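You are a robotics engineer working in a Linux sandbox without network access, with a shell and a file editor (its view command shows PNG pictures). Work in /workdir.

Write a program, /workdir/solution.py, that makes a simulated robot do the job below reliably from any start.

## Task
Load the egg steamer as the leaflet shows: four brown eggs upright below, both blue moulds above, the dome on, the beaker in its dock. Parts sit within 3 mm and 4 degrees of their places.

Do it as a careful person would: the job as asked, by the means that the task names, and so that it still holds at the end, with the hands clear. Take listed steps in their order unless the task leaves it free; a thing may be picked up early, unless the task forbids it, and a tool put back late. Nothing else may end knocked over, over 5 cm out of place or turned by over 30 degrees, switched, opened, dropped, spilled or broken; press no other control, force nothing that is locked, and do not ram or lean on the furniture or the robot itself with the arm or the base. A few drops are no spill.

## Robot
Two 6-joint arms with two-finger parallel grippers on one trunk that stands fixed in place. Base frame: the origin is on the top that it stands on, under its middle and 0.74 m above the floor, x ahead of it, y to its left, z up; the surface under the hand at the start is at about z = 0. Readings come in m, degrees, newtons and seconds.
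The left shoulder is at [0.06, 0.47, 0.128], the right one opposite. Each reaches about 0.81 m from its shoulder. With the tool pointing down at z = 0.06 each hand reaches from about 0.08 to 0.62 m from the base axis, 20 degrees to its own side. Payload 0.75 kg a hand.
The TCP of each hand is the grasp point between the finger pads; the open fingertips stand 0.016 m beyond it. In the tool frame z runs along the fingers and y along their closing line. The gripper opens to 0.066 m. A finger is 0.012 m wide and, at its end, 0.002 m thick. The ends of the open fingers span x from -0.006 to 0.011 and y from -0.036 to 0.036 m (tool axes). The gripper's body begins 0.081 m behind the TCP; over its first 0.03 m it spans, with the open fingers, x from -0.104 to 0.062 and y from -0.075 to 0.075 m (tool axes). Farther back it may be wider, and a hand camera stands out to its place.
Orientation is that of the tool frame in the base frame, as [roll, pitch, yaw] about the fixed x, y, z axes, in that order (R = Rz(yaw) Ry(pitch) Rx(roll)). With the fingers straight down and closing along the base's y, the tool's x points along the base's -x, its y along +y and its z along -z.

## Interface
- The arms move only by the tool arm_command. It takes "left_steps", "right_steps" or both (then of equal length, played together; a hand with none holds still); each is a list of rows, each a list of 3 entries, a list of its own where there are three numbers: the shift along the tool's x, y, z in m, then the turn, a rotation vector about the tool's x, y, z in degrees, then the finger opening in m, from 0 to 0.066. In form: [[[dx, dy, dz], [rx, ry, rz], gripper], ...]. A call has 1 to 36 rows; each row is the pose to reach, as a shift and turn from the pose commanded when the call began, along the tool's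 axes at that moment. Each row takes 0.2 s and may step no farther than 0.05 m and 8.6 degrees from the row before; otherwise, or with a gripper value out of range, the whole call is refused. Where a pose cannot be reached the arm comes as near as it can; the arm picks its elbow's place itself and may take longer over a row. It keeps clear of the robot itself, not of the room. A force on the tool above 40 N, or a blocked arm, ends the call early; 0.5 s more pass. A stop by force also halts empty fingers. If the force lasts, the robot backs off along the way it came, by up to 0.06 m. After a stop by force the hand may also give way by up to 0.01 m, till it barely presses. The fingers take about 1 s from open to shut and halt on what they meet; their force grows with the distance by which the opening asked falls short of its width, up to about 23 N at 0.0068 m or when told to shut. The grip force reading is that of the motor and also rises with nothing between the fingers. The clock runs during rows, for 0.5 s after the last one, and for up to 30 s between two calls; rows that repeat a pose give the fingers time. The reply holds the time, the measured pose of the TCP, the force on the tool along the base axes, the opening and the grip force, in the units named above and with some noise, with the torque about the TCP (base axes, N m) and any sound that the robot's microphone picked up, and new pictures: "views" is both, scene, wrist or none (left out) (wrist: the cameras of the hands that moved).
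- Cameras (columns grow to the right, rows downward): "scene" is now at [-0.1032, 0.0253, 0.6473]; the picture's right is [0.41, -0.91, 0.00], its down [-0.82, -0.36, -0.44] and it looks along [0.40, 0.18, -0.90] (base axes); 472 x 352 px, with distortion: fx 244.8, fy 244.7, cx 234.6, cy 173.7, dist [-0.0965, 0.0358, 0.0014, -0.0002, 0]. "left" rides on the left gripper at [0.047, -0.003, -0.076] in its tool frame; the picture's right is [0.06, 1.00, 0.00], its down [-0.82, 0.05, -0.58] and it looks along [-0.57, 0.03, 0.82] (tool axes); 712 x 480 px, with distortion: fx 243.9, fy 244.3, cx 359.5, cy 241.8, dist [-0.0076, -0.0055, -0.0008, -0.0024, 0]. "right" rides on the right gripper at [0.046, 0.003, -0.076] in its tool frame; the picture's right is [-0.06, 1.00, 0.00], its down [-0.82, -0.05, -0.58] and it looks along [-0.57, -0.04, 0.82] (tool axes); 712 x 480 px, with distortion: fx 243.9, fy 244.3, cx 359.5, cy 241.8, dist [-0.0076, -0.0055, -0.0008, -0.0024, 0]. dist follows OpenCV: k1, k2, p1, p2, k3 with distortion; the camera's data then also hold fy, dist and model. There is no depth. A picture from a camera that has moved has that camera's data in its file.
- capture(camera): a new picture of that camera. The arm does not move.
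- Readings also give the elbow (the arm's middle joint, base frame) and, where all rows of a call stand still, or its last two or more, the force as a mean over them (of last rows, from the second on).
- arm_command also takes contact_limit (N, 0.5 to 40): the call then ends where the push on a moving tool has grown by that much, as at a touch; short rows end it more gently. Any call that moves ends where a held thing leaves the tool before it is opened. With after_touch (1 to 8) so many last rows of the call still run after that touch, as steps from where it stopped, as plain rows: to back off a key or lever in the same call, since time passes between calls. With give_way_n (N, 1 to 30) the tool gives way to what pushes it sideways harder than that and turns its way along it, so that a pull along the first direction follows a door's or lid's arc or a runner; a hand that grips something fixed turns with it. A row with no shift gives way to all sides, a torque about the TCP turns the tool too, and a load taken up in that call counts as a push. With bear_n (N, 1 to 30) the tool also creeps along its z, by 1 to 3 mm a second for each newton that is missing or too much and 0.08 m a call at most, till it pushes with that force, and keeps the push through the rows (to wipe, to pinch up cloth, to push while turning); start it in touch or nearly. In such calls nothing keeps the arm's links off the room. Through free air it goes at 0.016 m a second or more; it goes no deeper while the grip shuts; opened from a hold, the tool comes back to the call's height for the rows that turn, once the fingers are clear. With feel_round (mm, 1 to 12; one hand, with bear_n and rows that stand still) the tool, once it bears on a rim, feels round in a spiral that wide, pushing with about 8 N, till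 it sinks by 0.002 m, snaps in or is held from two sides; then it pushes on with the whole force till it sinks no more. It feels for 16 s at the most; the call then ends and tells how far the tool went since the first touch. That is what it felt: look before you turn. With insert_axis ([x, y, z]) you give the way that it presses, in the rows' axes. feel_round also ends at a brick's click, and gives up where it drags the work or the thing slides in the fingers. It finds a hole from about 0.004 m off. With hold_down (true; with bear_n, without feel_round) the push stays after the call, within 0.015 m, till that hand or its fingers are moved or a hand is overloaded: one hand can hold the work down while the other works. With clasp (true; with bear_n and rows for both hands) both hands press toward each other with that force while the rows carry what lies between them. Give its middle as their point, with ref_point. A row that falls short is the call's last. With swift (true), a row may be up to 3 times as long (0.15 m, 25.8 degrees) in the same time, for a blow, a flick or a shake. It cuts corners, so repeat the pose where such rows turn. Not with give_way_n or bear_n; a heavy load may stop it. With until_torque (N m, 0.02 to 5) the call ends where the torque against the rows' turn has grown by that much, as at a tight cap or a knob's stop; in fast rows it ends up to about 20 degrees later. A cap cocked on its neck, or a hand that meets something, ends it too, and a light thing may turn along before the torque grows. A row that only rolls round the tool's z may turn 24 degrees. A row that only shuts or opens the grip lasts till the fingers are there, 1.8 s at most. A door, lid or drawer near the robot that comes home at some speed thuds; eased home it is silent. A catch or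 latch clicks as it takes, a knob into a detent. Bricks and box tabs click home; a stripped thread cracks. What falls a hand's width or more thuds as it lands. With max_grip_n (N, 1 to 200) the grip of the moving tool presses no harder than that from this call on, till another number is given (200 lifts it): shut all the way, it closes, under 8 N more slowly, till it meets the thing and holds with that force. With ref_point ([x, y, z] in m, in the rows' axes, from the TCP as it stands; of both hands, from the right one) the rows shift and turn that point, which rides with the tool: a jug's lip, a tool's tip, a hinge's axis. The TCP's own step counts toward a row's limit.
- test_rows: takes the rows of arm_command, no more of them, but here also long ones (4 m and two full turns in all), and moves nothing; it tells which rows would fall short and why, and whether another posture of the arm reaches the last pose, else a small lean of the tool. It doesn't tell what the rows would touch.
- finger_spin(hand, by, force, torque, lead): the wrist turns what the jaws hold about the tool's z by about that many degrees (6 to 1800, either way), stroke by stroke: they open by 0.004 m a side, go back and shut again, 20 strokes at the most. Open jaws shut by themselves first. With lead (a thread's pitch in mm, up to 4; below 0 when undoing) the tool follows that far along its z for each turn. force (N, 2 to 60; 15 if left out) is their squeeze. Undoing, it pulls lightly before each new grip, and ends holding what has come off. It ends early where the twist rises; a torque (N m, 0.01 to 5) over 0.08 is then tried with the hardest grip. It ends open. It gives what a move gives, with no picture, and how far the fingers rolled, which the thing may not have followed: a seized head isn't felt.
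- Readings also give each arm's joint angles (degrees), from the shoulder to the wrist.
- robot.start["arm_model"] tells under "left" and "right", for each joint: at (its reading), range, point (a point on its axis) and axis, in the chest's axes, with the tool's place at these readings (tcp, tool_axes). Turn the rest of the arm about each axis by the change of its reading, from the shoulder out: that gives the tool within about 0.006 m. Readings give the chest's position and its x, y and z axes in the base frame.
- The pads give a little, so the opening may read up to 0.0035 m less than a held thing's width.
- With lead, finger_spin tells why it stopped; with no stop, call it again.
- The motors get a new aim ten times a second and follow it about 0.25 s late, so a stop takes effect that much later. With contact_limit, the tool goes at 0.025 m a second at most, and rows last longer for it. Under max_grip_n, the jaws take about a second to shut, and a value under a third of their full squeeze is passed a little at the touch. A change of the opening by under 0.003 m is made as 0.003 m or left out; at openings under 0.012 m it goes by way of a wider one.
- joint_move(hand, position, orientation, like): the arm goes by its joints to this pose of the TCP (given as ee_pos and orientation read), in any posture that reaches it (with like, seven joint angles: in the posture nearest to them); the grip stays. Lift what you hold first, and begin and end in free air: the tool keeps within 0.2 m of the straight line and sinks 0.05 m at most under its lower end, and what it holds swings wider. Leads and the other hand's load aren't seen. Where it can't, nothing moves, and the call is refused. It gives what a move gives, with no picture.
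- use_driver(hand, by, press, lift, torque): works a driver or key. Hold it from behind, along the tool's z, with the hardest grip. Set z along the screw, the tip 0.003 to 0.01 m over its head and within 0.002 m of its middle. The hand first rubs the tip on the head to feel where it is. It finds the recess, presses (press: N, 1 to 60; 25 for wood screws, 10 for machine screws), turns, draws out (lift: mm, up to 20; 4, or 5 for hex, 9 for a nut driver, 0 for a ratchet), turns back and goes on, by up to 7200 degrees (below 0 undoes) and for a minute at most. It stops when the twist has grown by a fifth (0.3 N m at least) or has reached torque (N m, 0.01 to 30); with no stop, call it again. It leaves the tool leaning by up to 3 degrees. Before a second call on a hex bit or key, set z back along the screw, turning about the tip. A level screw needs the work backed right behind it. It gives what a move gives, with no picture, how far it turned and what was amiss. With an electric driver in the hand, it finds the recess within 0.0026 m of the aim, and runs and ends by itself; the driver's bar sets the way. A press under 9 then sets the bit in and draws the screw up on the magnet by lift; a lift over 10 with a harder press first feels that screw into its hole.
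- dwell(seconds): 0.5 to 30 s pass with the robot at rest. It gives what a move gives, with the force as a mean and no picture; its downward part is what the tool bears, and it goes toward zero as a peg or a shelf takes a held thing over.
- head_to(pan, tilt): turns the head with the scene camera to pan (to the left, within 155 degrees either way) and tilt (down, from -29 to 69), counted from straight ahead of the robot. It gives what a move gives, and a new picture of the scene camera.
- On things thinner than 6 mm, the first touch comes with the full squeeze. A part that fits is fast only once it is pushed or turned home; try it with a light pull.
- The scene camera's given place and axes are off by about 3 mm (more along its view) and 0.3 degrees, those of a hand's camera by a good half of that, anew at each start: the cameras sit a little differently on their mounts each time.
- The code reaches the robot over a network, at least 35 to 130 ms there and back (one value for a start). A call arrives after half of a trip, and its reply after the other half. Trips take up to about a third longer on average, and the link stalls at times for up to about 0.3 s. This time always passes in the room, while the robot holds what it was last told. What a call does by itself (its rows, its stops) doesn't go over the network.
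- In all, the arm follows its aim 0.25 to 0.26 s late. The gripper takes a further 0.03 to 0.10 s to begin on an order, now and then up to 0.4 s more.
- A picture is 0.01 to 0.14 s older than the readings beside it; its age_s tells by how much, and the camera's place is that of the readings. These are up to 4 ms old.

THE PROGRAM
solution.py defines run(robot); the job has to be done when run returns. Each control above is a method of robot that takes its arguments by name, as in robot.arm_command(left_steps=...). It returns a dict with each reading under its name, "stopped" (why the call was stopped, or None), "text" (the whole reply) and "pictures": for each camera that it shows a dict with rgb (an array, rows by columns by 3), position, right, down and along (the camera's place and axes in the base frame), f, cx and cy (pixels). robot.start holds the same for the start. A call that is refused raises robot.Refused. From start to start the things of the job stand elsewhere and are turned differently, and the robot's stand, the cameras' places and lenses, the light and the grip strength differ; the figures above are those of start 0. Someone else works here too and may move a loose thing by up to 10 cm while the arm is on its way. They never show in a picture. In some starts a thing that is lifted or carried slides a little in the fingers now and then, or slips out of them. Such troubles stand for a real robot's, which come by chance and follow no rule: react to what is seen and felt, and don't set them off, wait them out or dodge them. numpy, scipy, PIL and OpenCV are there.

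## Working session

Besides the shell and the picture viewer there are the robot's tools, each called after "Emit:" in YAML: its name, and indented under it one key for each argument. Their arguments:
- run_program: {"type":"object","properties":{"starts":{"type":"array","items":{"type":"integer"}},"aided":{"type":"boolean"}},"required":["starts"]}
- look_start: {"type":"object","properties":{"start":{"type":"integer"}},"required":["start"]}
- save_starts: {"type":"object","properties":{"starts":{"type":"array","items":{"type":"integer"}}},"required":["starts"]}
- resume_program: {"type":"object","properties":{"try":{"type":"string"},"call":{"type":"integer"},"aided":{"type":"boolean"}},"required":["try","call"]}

Start 0 reads:
t: 0.0
left_ee_pos: [0.3853, 0.4388, 0.2658]
left_orientation: [179.8, -0.8, -180.0]
left_force: [0.4, 0.3, 0.2]
left_torque: [0.03, 0.01, -0.03]
left_finger_gap: 0.0659
left_finger_force: 0.2
left_joint angles: [5.5, -5.3, 0.0, 89.0, -0.1, 97.2, 5.5]
left_elbow: [0.091, 0.4671, 0.4321]
right_ee_pos: [0.3956, -0.4713, 0.2034]
right_orientation: [-179.9, -0.8, 179.8]
right_force: [-0.2, 0.0, 0.2]
right_torque: [0.04, 0.04, 0.04]
right_finger_gap: 0.0659
right_finger_force: 0.1
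right_joint angles: [-0.1, -3.8, 0.0, 99.2, -0.1, 85.4, 0.1]
right_elbow: [0.1002, -0.47, 0.431]
chest position: [-0.0001, 0.0001, 0.128]
chest axes: [[1.0, 0.0, 0.0], [0.0, 1.0, 0.0], [0.0, 0.0, 1.0]]
head pan, tilt: [24.0, 63.8]
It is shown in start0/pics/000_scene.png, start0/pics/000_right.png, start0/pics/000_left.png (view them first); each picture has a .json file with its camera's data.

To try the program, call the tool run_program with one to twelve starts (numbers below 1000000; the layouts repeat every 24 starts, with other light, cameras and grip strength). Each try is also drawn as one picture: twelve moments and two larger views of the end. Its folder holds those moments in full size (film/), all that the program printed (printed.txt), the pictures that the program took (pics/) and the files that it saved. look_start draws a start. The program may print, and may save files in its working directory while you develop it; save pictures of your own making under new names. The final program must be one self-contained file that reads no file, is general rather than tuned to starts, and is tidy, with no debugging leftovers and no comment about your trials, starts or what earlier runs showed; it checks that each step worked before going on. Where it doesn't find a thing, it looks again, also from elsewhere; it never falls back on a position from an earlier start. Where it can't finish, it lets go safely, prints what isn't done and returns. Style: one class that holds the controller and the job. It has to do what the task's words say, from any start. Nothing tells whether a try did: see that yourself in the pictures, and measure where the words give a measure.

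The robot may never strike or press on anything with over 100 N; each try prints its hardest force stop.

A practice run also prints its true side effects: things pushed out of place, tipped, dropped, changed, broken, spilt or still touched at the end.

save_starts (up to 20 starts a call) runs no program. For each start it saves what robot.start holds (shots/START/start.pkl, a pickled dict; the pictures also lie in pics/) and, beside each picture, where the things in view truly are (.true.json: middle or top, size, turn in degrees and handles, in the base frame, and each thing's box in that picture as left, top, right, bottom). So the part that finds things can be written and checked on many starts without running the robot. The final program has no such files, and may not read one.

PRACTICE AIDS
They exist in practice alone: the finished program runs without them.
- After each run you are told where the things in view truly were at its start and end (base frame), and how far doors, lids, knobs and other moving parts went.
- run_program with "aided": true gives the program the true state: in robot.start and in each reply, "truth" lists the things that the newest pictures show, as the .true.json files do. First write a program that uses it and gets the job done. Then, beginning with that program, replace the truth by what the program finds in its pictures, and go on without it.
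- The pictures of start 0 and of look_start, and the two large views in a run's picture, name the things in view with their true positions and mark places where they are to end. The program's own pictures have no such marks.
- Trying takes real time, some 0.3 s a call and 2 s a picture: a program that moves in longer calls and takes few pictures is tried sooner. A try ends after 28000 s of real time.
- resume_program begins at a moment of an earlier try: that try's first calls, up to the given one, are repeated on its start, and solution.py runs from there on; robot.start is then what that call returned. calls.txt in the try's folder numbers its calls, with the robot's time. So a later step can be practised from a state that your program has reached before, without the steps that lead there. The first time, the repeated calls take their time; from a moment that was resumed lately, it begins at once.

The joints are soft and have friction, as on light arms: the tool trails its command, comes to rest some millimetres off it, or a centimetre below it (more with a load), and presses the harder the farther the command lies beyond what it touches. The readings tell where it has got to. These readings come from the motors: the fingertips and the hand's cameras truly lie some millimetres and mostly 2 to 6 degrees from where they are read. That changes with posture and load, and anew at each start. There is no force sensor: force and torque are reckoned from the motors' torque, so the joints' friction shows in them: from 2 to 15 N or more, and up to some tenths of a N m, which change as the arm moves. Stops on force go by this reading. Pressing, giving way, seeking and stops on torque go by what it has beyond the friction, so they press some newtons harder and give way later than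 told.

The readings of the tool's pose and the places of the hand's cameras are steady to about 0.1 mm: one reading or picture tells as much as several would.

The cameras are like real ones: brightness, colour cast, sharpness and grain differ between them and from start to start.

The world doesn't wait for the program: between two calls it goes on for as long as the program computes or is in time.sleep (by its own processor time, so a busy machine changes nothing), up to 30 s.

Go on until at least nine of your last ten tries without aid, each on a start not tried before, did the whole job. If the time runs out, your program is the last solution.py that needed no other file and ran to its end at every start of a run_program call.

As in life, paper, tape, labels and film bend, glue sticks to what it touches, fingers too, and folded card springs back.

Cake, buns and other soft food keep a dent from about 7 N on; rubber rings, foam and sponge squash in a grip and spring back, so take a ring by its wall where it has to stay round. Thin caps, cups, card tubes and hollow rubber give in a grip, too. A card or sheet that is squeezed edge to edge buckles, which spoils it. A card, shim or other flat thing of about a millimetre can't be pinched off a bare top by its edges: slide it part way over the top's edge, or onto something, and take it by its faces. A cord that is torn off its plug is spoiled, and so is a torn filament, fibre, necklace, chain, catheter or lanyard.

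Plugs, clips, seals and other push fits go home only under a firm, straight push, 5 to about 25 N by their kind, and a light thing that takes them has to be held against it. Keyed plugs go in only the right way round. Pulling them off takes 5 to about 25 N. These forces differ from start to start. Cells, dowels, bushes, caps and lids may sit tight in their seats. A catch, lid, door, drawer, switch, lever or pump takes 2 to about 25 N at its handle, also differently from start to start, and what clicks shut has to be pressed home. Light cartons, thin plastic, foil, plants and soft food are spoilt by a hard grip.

```bash
cd /workdir; ls -laR . | head -50; cat start0/pics/*.json; nproc; free -g; python3 -c "import sys; print(sys.version)"; pip list 2>/dev/null
```

```text
.:
total 16
drwxr-xr-x  4 agent agent 4096 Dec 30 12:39 .
drwxr-xr-x 22 root  root  4096 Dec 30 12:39 ..
drwxr-xr-x  2 agent agent 4096 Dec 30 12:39 pics
drwxr-xr-x  3 agent agent 4096 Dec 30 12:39 start0

./pics:
total 8
drwxr-xr-x 2 agent agent 4096 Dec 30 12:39 .
drwxr-xr-x 4 agent agent 4096 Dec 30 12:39 ..

./start0:
total 12
drwxr-xr-x 3 agent agent 4096 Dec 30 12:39 .
drwxr-xr-x 4 agent agent 4096 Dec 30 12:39 ..
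drwxr-xr-x 2 agent agent 4096 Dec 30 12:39 pics

./start0/pics:
total 1152
drwxr-xr-x 2 agent agent   4096 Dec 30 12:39 .
drwxr-xr-x 3 agent agent   4096 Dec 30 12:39 ..
-rw-r--r-- 1 agent agent    279 Jan  1  1970 000_left.json
-rw-r--r-- 1 agent agent 378162 Jan  1  1970 000_left.png
-rw-r--r-- 1 agent agent    282 Jan  1  1970 000_right.json
-rw-r--r-- 1 agent agent 482819 Jan  1  1970 000_right.png
-rw-r--r-- 1 agent agent    277 Jan  1  1970 000_scene.json
-rw-r--r-- 1 agent agent 292371 Jan  1  1970 000_scene.png
{"position": [0.3396, 0.4361, 0.3429], "right": [-0.0586, 0.9983, 0.0031], "down": [0.8243, 0.0466, 0.5642], "along": [0.5631, 0.0356, -0.8256], "f": 243.9, "cx": 359.5, "cy": 241.8, "fy": 244.3, "dist": [-0.0076, -0.0055, -0.0008, -0.0024, 0], "model": "radial", "age_s": 0.093}{"position": [0.3505, -0.4679, 0.2806], "right": [0.0655, 0.9978, -0.0038], "down": [0.8243, -0.0519, 0.5637], "along": [0.5624, -0.0401, -0.8259], "f": 243.9, "cx": 359.5, "cy": 241.8, "fy": 244.3, "dist": [-0.0076, -0.0055, -0.0008, -0.0024, 0], "model": "radial", "age_s": 0.112}{"position": [-0.1032, 0.0253, 0.6473], "right": [0.4067, -0.9136, 0.0], "down": [-0.8194, -0.3648, -0.4422], "along": [0.404, 0.1799, -0.8969], "f": 244.8, "cx": 234.6, "cy": 173.7, "fy": 244.7, "dist": [-0.0965, 0.0358, 0.0014, -0.0002, 0], "model": "radial", "age_s": 0.112}2
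               total        used        free      shared  buff/cache   available
Mem:               3           0           3           0           0           3
Swap:              0           0           0
3.13.15 (main, Aug  5 2026, 12:25:43) [GCC 15.3.0]
```

View /workdir/start0/pics/000_scene.png

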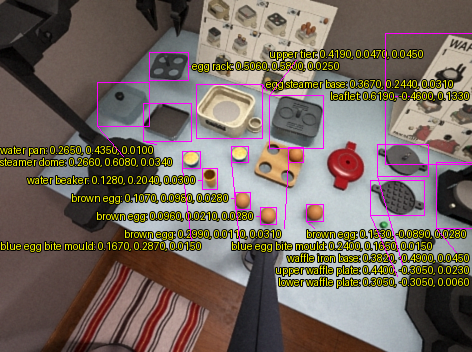

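View /workdir/start0/pics/000_right.png

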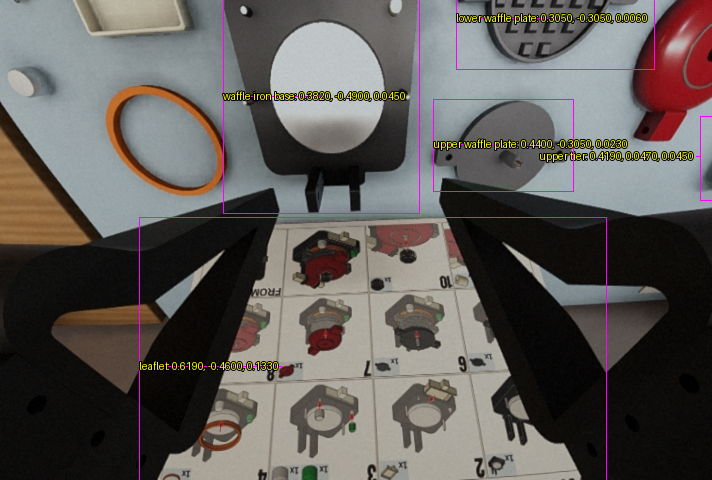

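View /workdir/start0/pics/000_left.png

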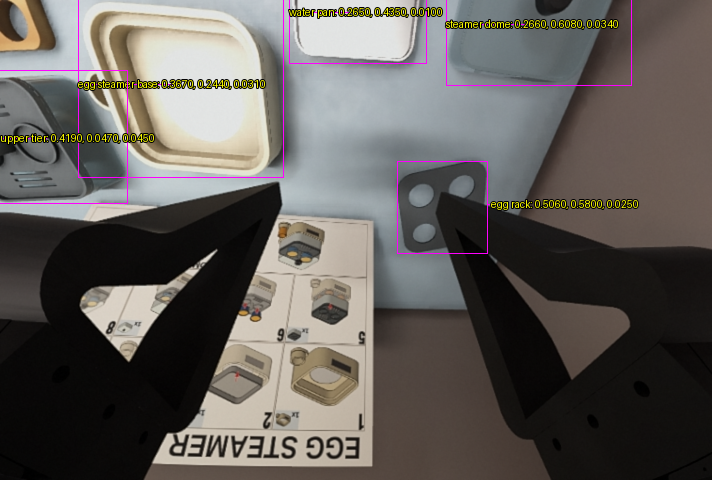

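Emit:
save_starts:
  starts: [0,1,2,3,4,5,6,7,8,9,10,11,12,13,14,15,16,17,18,19]

```text
shots/0: start.pkl, pics/000_scene.true.json, pics/000_right.true.json, pics/000_left.true.json
shots/1: start.pkl, pics/000_scene.true.json, pics/000_right.true.json, pics/000_left.true.json
shots/2: start.pkl, pics/000_scene.true.json, pics/000_right.true.json, pics/000_left.true.json
shots/3: start.pkl, pics/000_scene.true.json, pics/000_right.true.json, pics/000_left.true.json
shots/4: start.pkl, pics/000_scene.true.json, pics/000_right.true.json, pics/000_left.true.json
shots/5: start.pkl, pics/000_scene.true.json, pics/000_right.true.json, pics/000_left.true.json
shots/6: start.pkl, pics/000_scene.true.json, pics/000_right.true.json, pics/000_left.true.json
shots/7: start.pkl, pics/000_scene.true.json, pics/000_right.true.json, pics/000_left.true.json
shots/8: start.pkl, pics/000_scene.true.json, pics/000_right.true.json, pics/000_left.true.json
shots/9: start.pkl, pics/000_scene.true.json, pics/000_right.true.json, pics/000_left.true.json
shots/10: start.pkl, pics/000_scene.true.json, pics/000_right.true.json, pics/000_left.true.json
shots/11: start.pkl, pics/000_scene.true.json, pics/000_right.true.json, pics/000_left.true.json
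shots/12: start.pkl, pics/000_scene.true.json, pics/000_right.true.json, pics/000_left.true.json
shots/13: start.pkl, pics/000_scene.true.json, pics/000_right.true.json, pics/000_left.true.json
shots/14: start.pkl, pics/000_scene.true.json, pics/000_right.true.json, pics/000_left.true.json
shots/15: start.pkl, pics/000_scene.true.json, pics/000_right.true.json, pics/000_left.true.json
shots/16: start.pkl, pics/000_scene.true.json, pics/000_right.true.json, pics/000_left.true.json
shots/17: start.pkl, pics/000_scene.true.json, pics/000_right.true.json, pics/000_left.true.json
shots/18: start.pkl, pics/000_scene.true.json, pics/000_right.true.json, pics/000_left.true.json
shots/19: start.pkl, pics/000_scene.true.json, pics/000_right.true.json, pics/000_left.true.json
```

Emit:
look_start:
  start: 1

```text
t: 0.0
left_ee_pos: [0.4025, 0.4167, 0.288]
left_orientation: [-180.0, -0.7, -180.0]
left_force: [0.2, -0.1, -0.9]
left_torque: [0.04, 0.02, 0.0]
left_finger_gap: 0.0659
left_finger_force: 0.0
left_joint angles: [8.8, -0.9, 0.0, 79.6, 0.1, 102.1, 8.8]
left_elbow: [0.1138, 0.462, 0.4289]
right_ee_pos: [0.3955, -0.4703, 0.2037]
right_orientation: [-179.9, -0.7, 180.0]
right_force: [0.9, 1.1, -0.6]
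right_torque: [-0.02, -0.01, 0.02]
right_finger_gap: 0.0659
right_finger_force: 0.0
right_joint angles: [0.0, -3.8, 0.0, 99.1, -0.1, 85.4, 0.0]
right_elbow: [0.1, -0.4699, 0.4308]
chest position: [-0.0001, 0.0001, 0.128]
chest axes: [[1.0, 0.0, 0.0], [0.0, 1.0, 0.0], [0.0, 0.0, 1.0]]
head pan, tilt: [34.3, 54.0]
pictures: runs/002_start1/pics/000_scene.png, runs/002_start1/pics/000_right.png, runs/002_start1/pics/000_left.png
```

```bash
cd /workdir; ls; ls shots/0 shots/0/pics; cat shots/0/pics/000_scene.true.json; echo; cat shots/0/pics/000_left.true.json; echo; python3 -c "
import pickle
d=pickle.load(open('shots/0/start.pkl','rb'))
for k,v in d.items():
    if k=='pictures':
        for c,p in v.items(): print(c,{kk:(vv if kk!='rgb' else vv.shape) for kk,vv in p.items()})
    else: print(k,':',v)
"
```

```text
pics
runs
shots
start0
shots/0:
pics
start.pkl

shots/0/pics:
000_left.json
000_left.png
000_left.true.json
000_right.json
000_right.png
000_right.true.json
000_scene.json
000_scene.png
000_scene.true.json
{"time_s": 0.0, "things": [{"name": "egg steamer base", "centre": [0.367, 0.244, 0.031], "size": [0.204, 0.146, 0.061], "yaw": -92.0, "tilt": 0, "foot_top_z": [0.0, 0.061], "box": [196, 84, 262, 138]}, {"name": "water pan", "centre": [0.265, 0.435, 0.01], "size": [0.125, 0.113, 0.019], "yaw": -90.0, "tilt": 0, "foot_top_z": [0.0, 0.019], "box": [143, 103, 191, 141]}, {"name": "egg rack", "centre": [0.506, 0.58, 0.025], "size": [0.142, 0.13, 0.05], "yaw": -165.0, "tilt": 0, "foot_top_z": [0.0, 0.05], "box": [149, 52, 188, 80]}, {"name": "brown egg", "centre": [0.096, 0.021, 0.028], "size": [0.043, 0.043, 0.056], "yaw": 125.0, "tilt": 0, "foot_top_z": [0.0, 0.056], "box": [260, 207, 276, 224]}, {"name": "brown egg", "centre": [0.107, 0.098, 0.028], "size": [0.043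, 0.043, 0.056], "yaw": -41.0, "tilt": 0, "foot_top_z": [0.0, 0.056], "box": [235, 192, 250, 209]}, {"name": "brown egg", "centre": [0.153, -0.089, 0.028], "size": [0.043, 0.043, 0.056], "yaw": 26.0, "tilt": 0, "foot_top_z": [0.0, 0.056], "box": [306, 204, 323, 221]}, {"name": "brown egg", "centre": [0.299, 0.011, 0.031], "size": [0.043, 0.043, 0.056], "yaw": -90.0, "tilt": 0, "foot_top_z": [0.003, 0.059], "box": [288, 147, 303, 162]}, {"name": "upper tier", "centre": [0.419, 0.047, 0.045], "size": [0.142, 0.13, 0.089], "yaw": -86.0, "tilt": 0, "foot_top_z": [0.0, 0.089], "box": [269, 95, 323, 148]}, {"name": "blue egg bite mould", "centre": [0.24, 0.165, 0.015], "size": [0.048, 0.048, 0.03], "yaw": 22.0, "tilt": 0, "foot_top_z": [0.0, 0.03], "box": [231, 146, 248, 162]}, {"name": "blue egg bite mould", "centre": [0.167, 0.287, 0.015], "size": [0.048, 0.048, 0.03], "yaw": -49.0, "tilt": 0, "foot_top_z": [0.0, 0.03], "box": [182, 151, 200, 168]}, {"name": "steamer dome", "centre": [0.266, 0.608, 0.034], "size": [0.134, 0.122, 0.067], "yaw": 87.0, "tilt": 0, "foot_top_z": [0.0, 0.067], "box": [97, 82, 149, 126]}, {"name": "water beaker", "centre": [0.128, 0.204, 0.03], "size": [0.036, 0.035, 0.06], "yaw": 128.0, "tilt": 0, "foot_top_z": [0.0, 0.06], "box": [202, 168, 217, 189]}, {"name": "waffle iron base", "centre": [0.382, -0.49, 0.045], "size": [0.14, 0.154, 0.09], "yaw": -90.0, "tilt": 0, "foot_top_z": [0.0, 0.09], "box": [436, 162, 477, 228]}, {"name": "leaflet", "centre": [0.619, -0.46, 0.133], "size": [0.42, 0.193, 0.265], "yaw": -90.0, "tilt": 0, "foot_top_z": [0.0, 0.265], "box": [385, 33, 477, 164]}, {"name": "upper waffle plate", "centre": [0.44, -0.305, 0.023], "size": [0.15, 0.104, 0.047], "yaw": -90.0, "tilt": 0, "foot_top_z": [0.0, 0.047], "box": [377, 144,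 428, 176]}, {"name": "lower waffle plate", "centre": [0.305, -0.305, 0.006], "size": [0.15, 0.104, 0.012], "yaw": -90.0, "tilt": 0, "foot_top_z": [0.0, 0.012], "box": [370, 180, 424, 215]}]}
{"time_s": 0.0, "things": [{"name": "egg steamer base", "centre": [0.367, 0.244, 0.031], "size": [0.204, 0.146, 0.061], "yaw": -92.0, "tilt": 0, "foot_top_z": [0.0, 0.061], "box": [78, -3, 283, 177]}, {"name": "water pan", "centre": [0.265, 0.435, 0.01], "size": [0.125, 0.113, 0.019], "yaw": -90.0, "tilt": 0, "foot_top_z": [0.0, 0.019], "box": [289, -36, 426, 63]}, {"name": "egg rack", "centre": [0.506, 0.58, 0.025], "size": [0.142, 0.13, 0.05], "yaw": -165.0, "tilt": 0, "foot_top_z": [0.0, 0.05], "box": [397, 161, 487, 253]}, {"name": "brown egg", "centre": [0.096, 0.021, 0.028], "size": [0.043, 0.043, 0.056], "yaw": 125.0, "tilt": 0, "foot_top_z": [0.0, 0.056]}, {"name": "brown egg", "centre": [0.107, 0.098, 0.028], "size": [0.043, 0.043, 0.056], "yaw": -41.0, "tilt": 0, "foot_top_z": [0.0, 0.056]}, {"name": "brown egg", "centre": [0.153, -0.089, 0.028], "size": [0.043, 0.043, 0.056], "yaw": 26.0, "tilt": 0, "foot_top_z": [0.0, 0.056]}, {"name": "brown egg", "centre": [0.299, 0.011, 0.031], "size": [0.043, 0.043, 0.056], "yaw": -90.0, "tilt": 0, "foot_top_z": [0.003, 0.059]}, {"name": "upper tier", "centre": [0.419, 0.047, 0.045], "size": [0.142, 0.13, 0.089], "yaw": -86.0, "tilt": 0, "foot_top_z": [0.0, 0.089], "box": [-34, 70, 127, 203]}, {"name": "blue egg bite mould", "centre": [0.24, 0.165, 0.015], "size": [0.048, 0.048, 0.03], "yaw": 22.0, "tilt": 0, "foot_top_z": [0.0, 0.03]}, {"name": "blue egg bite mould", "centre": [0.167, 0.287, 0.015], "size": [0.048, 0.048, 0.03], "yaw": -49.0, "tilt": 0, "foot_top_z": [0.0, 0.03]}, {"name": "steamer dome", "centre": [0.266, 0.608, 0.034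], "size": [0.134, 0.122, 0.067], "yaw": 87.0, "tilt": 0, "foot_top_z": [0.0, 0.067], "box": [446, -35, 631, 85]}, {"name": "water beaker", "centre": [0.128, 0.204, 0.03], "size": [0.036, 0.035, 0.06], "yaw": 128.0, "tilt": 0, "foot_top_z": [0.0, 0.06]}, {"name": "waffle iron base", "centre": [0.382, -0.49, 0.045], "size": [0.14, 0.154, 0.09], "yaw": -90.0, "tilt": 0, "foot_top_z": [0.0, 0.09]}, {"name": "leaflet", "centre": [0.619, -0.46, 0.133], "size": [0.42, 0.193, 0.265], "yaw": -90.0, "tilt": 0, "foot_top_z": [0.0, 0.265]}, {"name": "upper waffle plate", "centre": [0.44, -0.305, 0.023], "size": [0.15, 0.104, 0.047], "yaw": -90.0, "tilt": 0, "foot_top_z": [0.0, 0.047]}, {"name": "lower waffle plate", "centre": [0.305, -0.305, 0.006], "size": [0.15, 0.104, 0.012], "yaw": -90.0, "tilt": 0, "foot_top_z": [0.0, 0.012]}]}
stopped : None
text : t: 0.0
left_ee_pos: [0.3853, 0.4388, 0.2658]
left_orientation: [179.8, -0.8, -180.0]
left_force: [0.4, 0.3, 0.2]
left_torque: [0.03, 0.01, -0.03]
left_finger_gap: 0.0659
left_finger_force: 0.2
left_joint angles: [5.5, -5.3, 0.0, 89.0, -0.1, 97.2, 5.5]
left_elbow: [0.091, 0.4671, 0.4321]
right_ee_pos: [0.3956, -0.4713, 0.2034]
right_orientation: [-179.9, -0.8, 179.8]
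right_force: [-0.2, 0.0, 0.2]
right_torque: [0.04, 0.04, 0.04]
right_finger_gap: 0.0659
right_finger_force: 0.1
right_joint angles: [-0.1, -3.8, 0.0, 99.2, -0.1, 85.4, 0.1]
right_elbow: [0.1002, -0.47, 0.431]
chest position: [-0.0001, 0.0001, 0.128]
chest axes: [[1.0, 0.0, 0.0], [0.0, 1.0, 0.0], [0.0, 0.0, 1.0]]
head pan, tilt: [24.0, 63.8]
t : 0.0
left_ee_pos : [0.3853, 0.4388, 0.2658]
left_orientation : [179.8, -0.8, -180.0]
left_force : [0.4, 0.3, 0.2]
left_torque : [0.03, 0.01, -0.03]
left_finger_gap : 0.0659
left_finger_force : 0.2
left_joint angles : [5.5, -5.3, 0.0, 89.0, -0.1, 97.2, 5.5]
left_elbow : [0.091, 0.4671, 0.4321]
right_ee_pos : [0.3956, -0.4713, 0.2034]
right_orientation : [-179.9, -0.8, 179.8]
right_force : [-0.2, 0.0, 0.2]
right_torque : [0.04, 0.04, 0.04]
right_finger_gap : 0.0659
right_finger_force : 0.1
right_joint angles : [-0.1, -3.8, 0.0, 99.2, -0.1, 85.4, 0.1]
right_elbow : [0.1002, -0.47, 0.431]
chest position : [-0.0001, 0.0001, 0.128]
chest axes : [[1.0, 0.0, 0.0], [0.0, 1.0, 0.0], [0.0, 0.0, 1.0]]
head pan, tilt : [24.0, 63.8]
scene {'position': array([-0.1032,  0.0253,  0.6473]), 'right': array([ 0.4067, -0.9136,  0.    ]), 'down': array([-0.8194, -0.3648, -0.4422]), 'along': array([ 0.404 ,  0.1799, -0.8969]), 'f': 244.8, 'cx': 234.6, 'cy': 173.7, 'fy': 244.7, 'dist': array([-0.0965,  0.0358,  0.0014, -0.0002,  0.    ]), 'model': 'radial', 'age_s': 0.112, 'rgb': (352, 472, 3)}
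right {'position': array([ 0.3505, -0.4679,  0.2806]), 'right': array([ 0.0655,  0.9978, -0.0038]), 'down': array([ 0.8243, -0.0519,  0.5637]), 'along': array([ 0.5624, -0.0401, -0.8259]), 'f': 243.9, 'cx': 359.5, 'cy': 241.8, 'fy': 244.3, 'dist': array([-0.0076, -0.0055, -0.0008, -0.0024,  0.    ]), 'model': 'radial', 'age_s': 0.112, 'rgb': (480, 712, 3)}
left {'position': array([0.3396, 0.4361, 0.3429]), 'right': array([-0.0586,  0.9983,  0.0031]), 'down': array([0.8243, 0.0466, 0.5642]), 'along': array([ 0.5631,  0.0356, -0.8256]), 'f': 243.9, 'cx': 359.5, 'cy': 241.8, 'fy': 244.3, 'dist': array([-0.0076, -0.0055, -0.0008, -0.0024,  0.    ]), 'model': 'radial', 'age_s': 0.093, 'rgb': (480, 712, 3)}
arm_model : {'left': {'at': [5.54, -5.34, 0.0, 88.98, -0.08, 97.18, 5.49], 'range': [[-175.0, 175.0], [-104.0, 70.0], [0.0, 0.0], [2.0, 178.0], [-175.0, 175.0], [-105.0, 126.0], [-175.0, 175.0]], 'point': [[0.06, 0.47, -0.048], [0.06, 0.47, 0.0], [0.06, 0.47, 0.0], [0.0912, 0.467, 0.3043], [0.2891, 0.4478, 0.3264], [0.388, 0.4382, 0.3375], [0.3865, 0.4384, 0.2328]], 'axis': [[0.0, 0.0, -1.0], [0.0966, 0.9953, 0.0], [0.0, 0.0, 0.0], [0.0966, 0.9953, 0.0], [-0.9892, 0.096, -0.1108], [0.0965, 0.9953, 0.0013], [0.0141, -0.0027, 0.9999]], 'slides': [False, False, False, False, False, False, False], 'tcp': [0.3853, 0.4387, 0.1378], 'tool_axes': [[-0.9999, -0.0001, 0.0133], [0.0, 1.0, 0.0027], [-0.0133, 0.0027, -0.9999]]}, 'right': {'at': [-0.12, -3.77, 0.0, 99.16, -0.14, 85.44, 0.09], 'range': [[-175.0, 175.0], [-104.0, 70.0], [0.0, 0.0], [2.0, 178.0], [-175.0, 175.0], [-105.0, 126.0], [-175.0, 175.0]], 'point': [[0.06, -0.47, -0.048], [0.06, -0.47, 0.0], [0.06, -0.47, 0.0], [0.0997, -0.4701, 0.3033], [0.2988, -0.4705, 0.2845], [0.3984, -0.4707, 0.2751], [0.3968, -0.471, 0.1704]],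 'axis': [[0.0, 0.0, 1.0], [0.0021, 1.0, 0.0], [0.0, 0.0, 0.0], [0.0021, 1.0, 0.0], [0.9956, -0.0021, -0.094], [0.0018, 1.0, -0.0025], [-0.0146, -0.0024, -0.9999]], 'slides': [False, False, False, False, False, False, False], 'tcp': [0.3955, -0.4712, 0.0754], 'tool_axes': [[-0.9999, 0.0042, 0.0137], [0.0042, 1.0, -0.0025], [-0.0138, -0.0024, -0.9999]]}}
```

View /workdir/runs/002_start1/pics/000_scene.png

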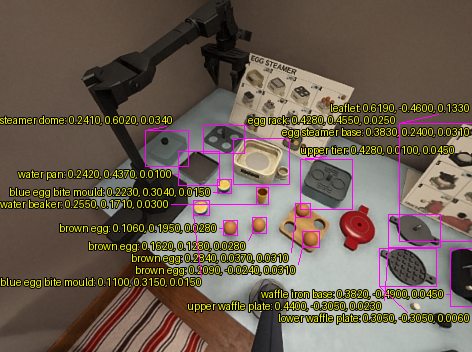

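Emit:
save_starts:
  starts: [20,21,22,23,24,25,26,27]

```text
shots/20: start.pkl, pics/000_scene.true.json, pics/000_right.true.json, pics/000_left.true.json
shots/21: start.pkl, pics/000_scene.true.json, pics/000_right.true.json, pics/000_left.true.json
shots/22: start.pkl, pics/000_scene.true.json, pics/000_right.true.json, pics/000_left.true.json
shots/23: start.pkl, pics/000_scene.true.json, pics/000_right.true.json, pics/000_left.true.json
shots/24: start.pkl, pics/000_scene.true.json, pics/000_right.true.json, pics/000_left.true.json
shots/25: start.pkl, pics/000_scene.true.json, pics/000_right.true.json, pics/000_left.true.json
shots/26: start.pkl, pics/000_scene.true.json, pics/000_right.true.json, pics/000_left.true.json
shots/27: start.pkl, pics/000_scene.true.json, pics/000_right.true.json, pics/000_left.true.json
```

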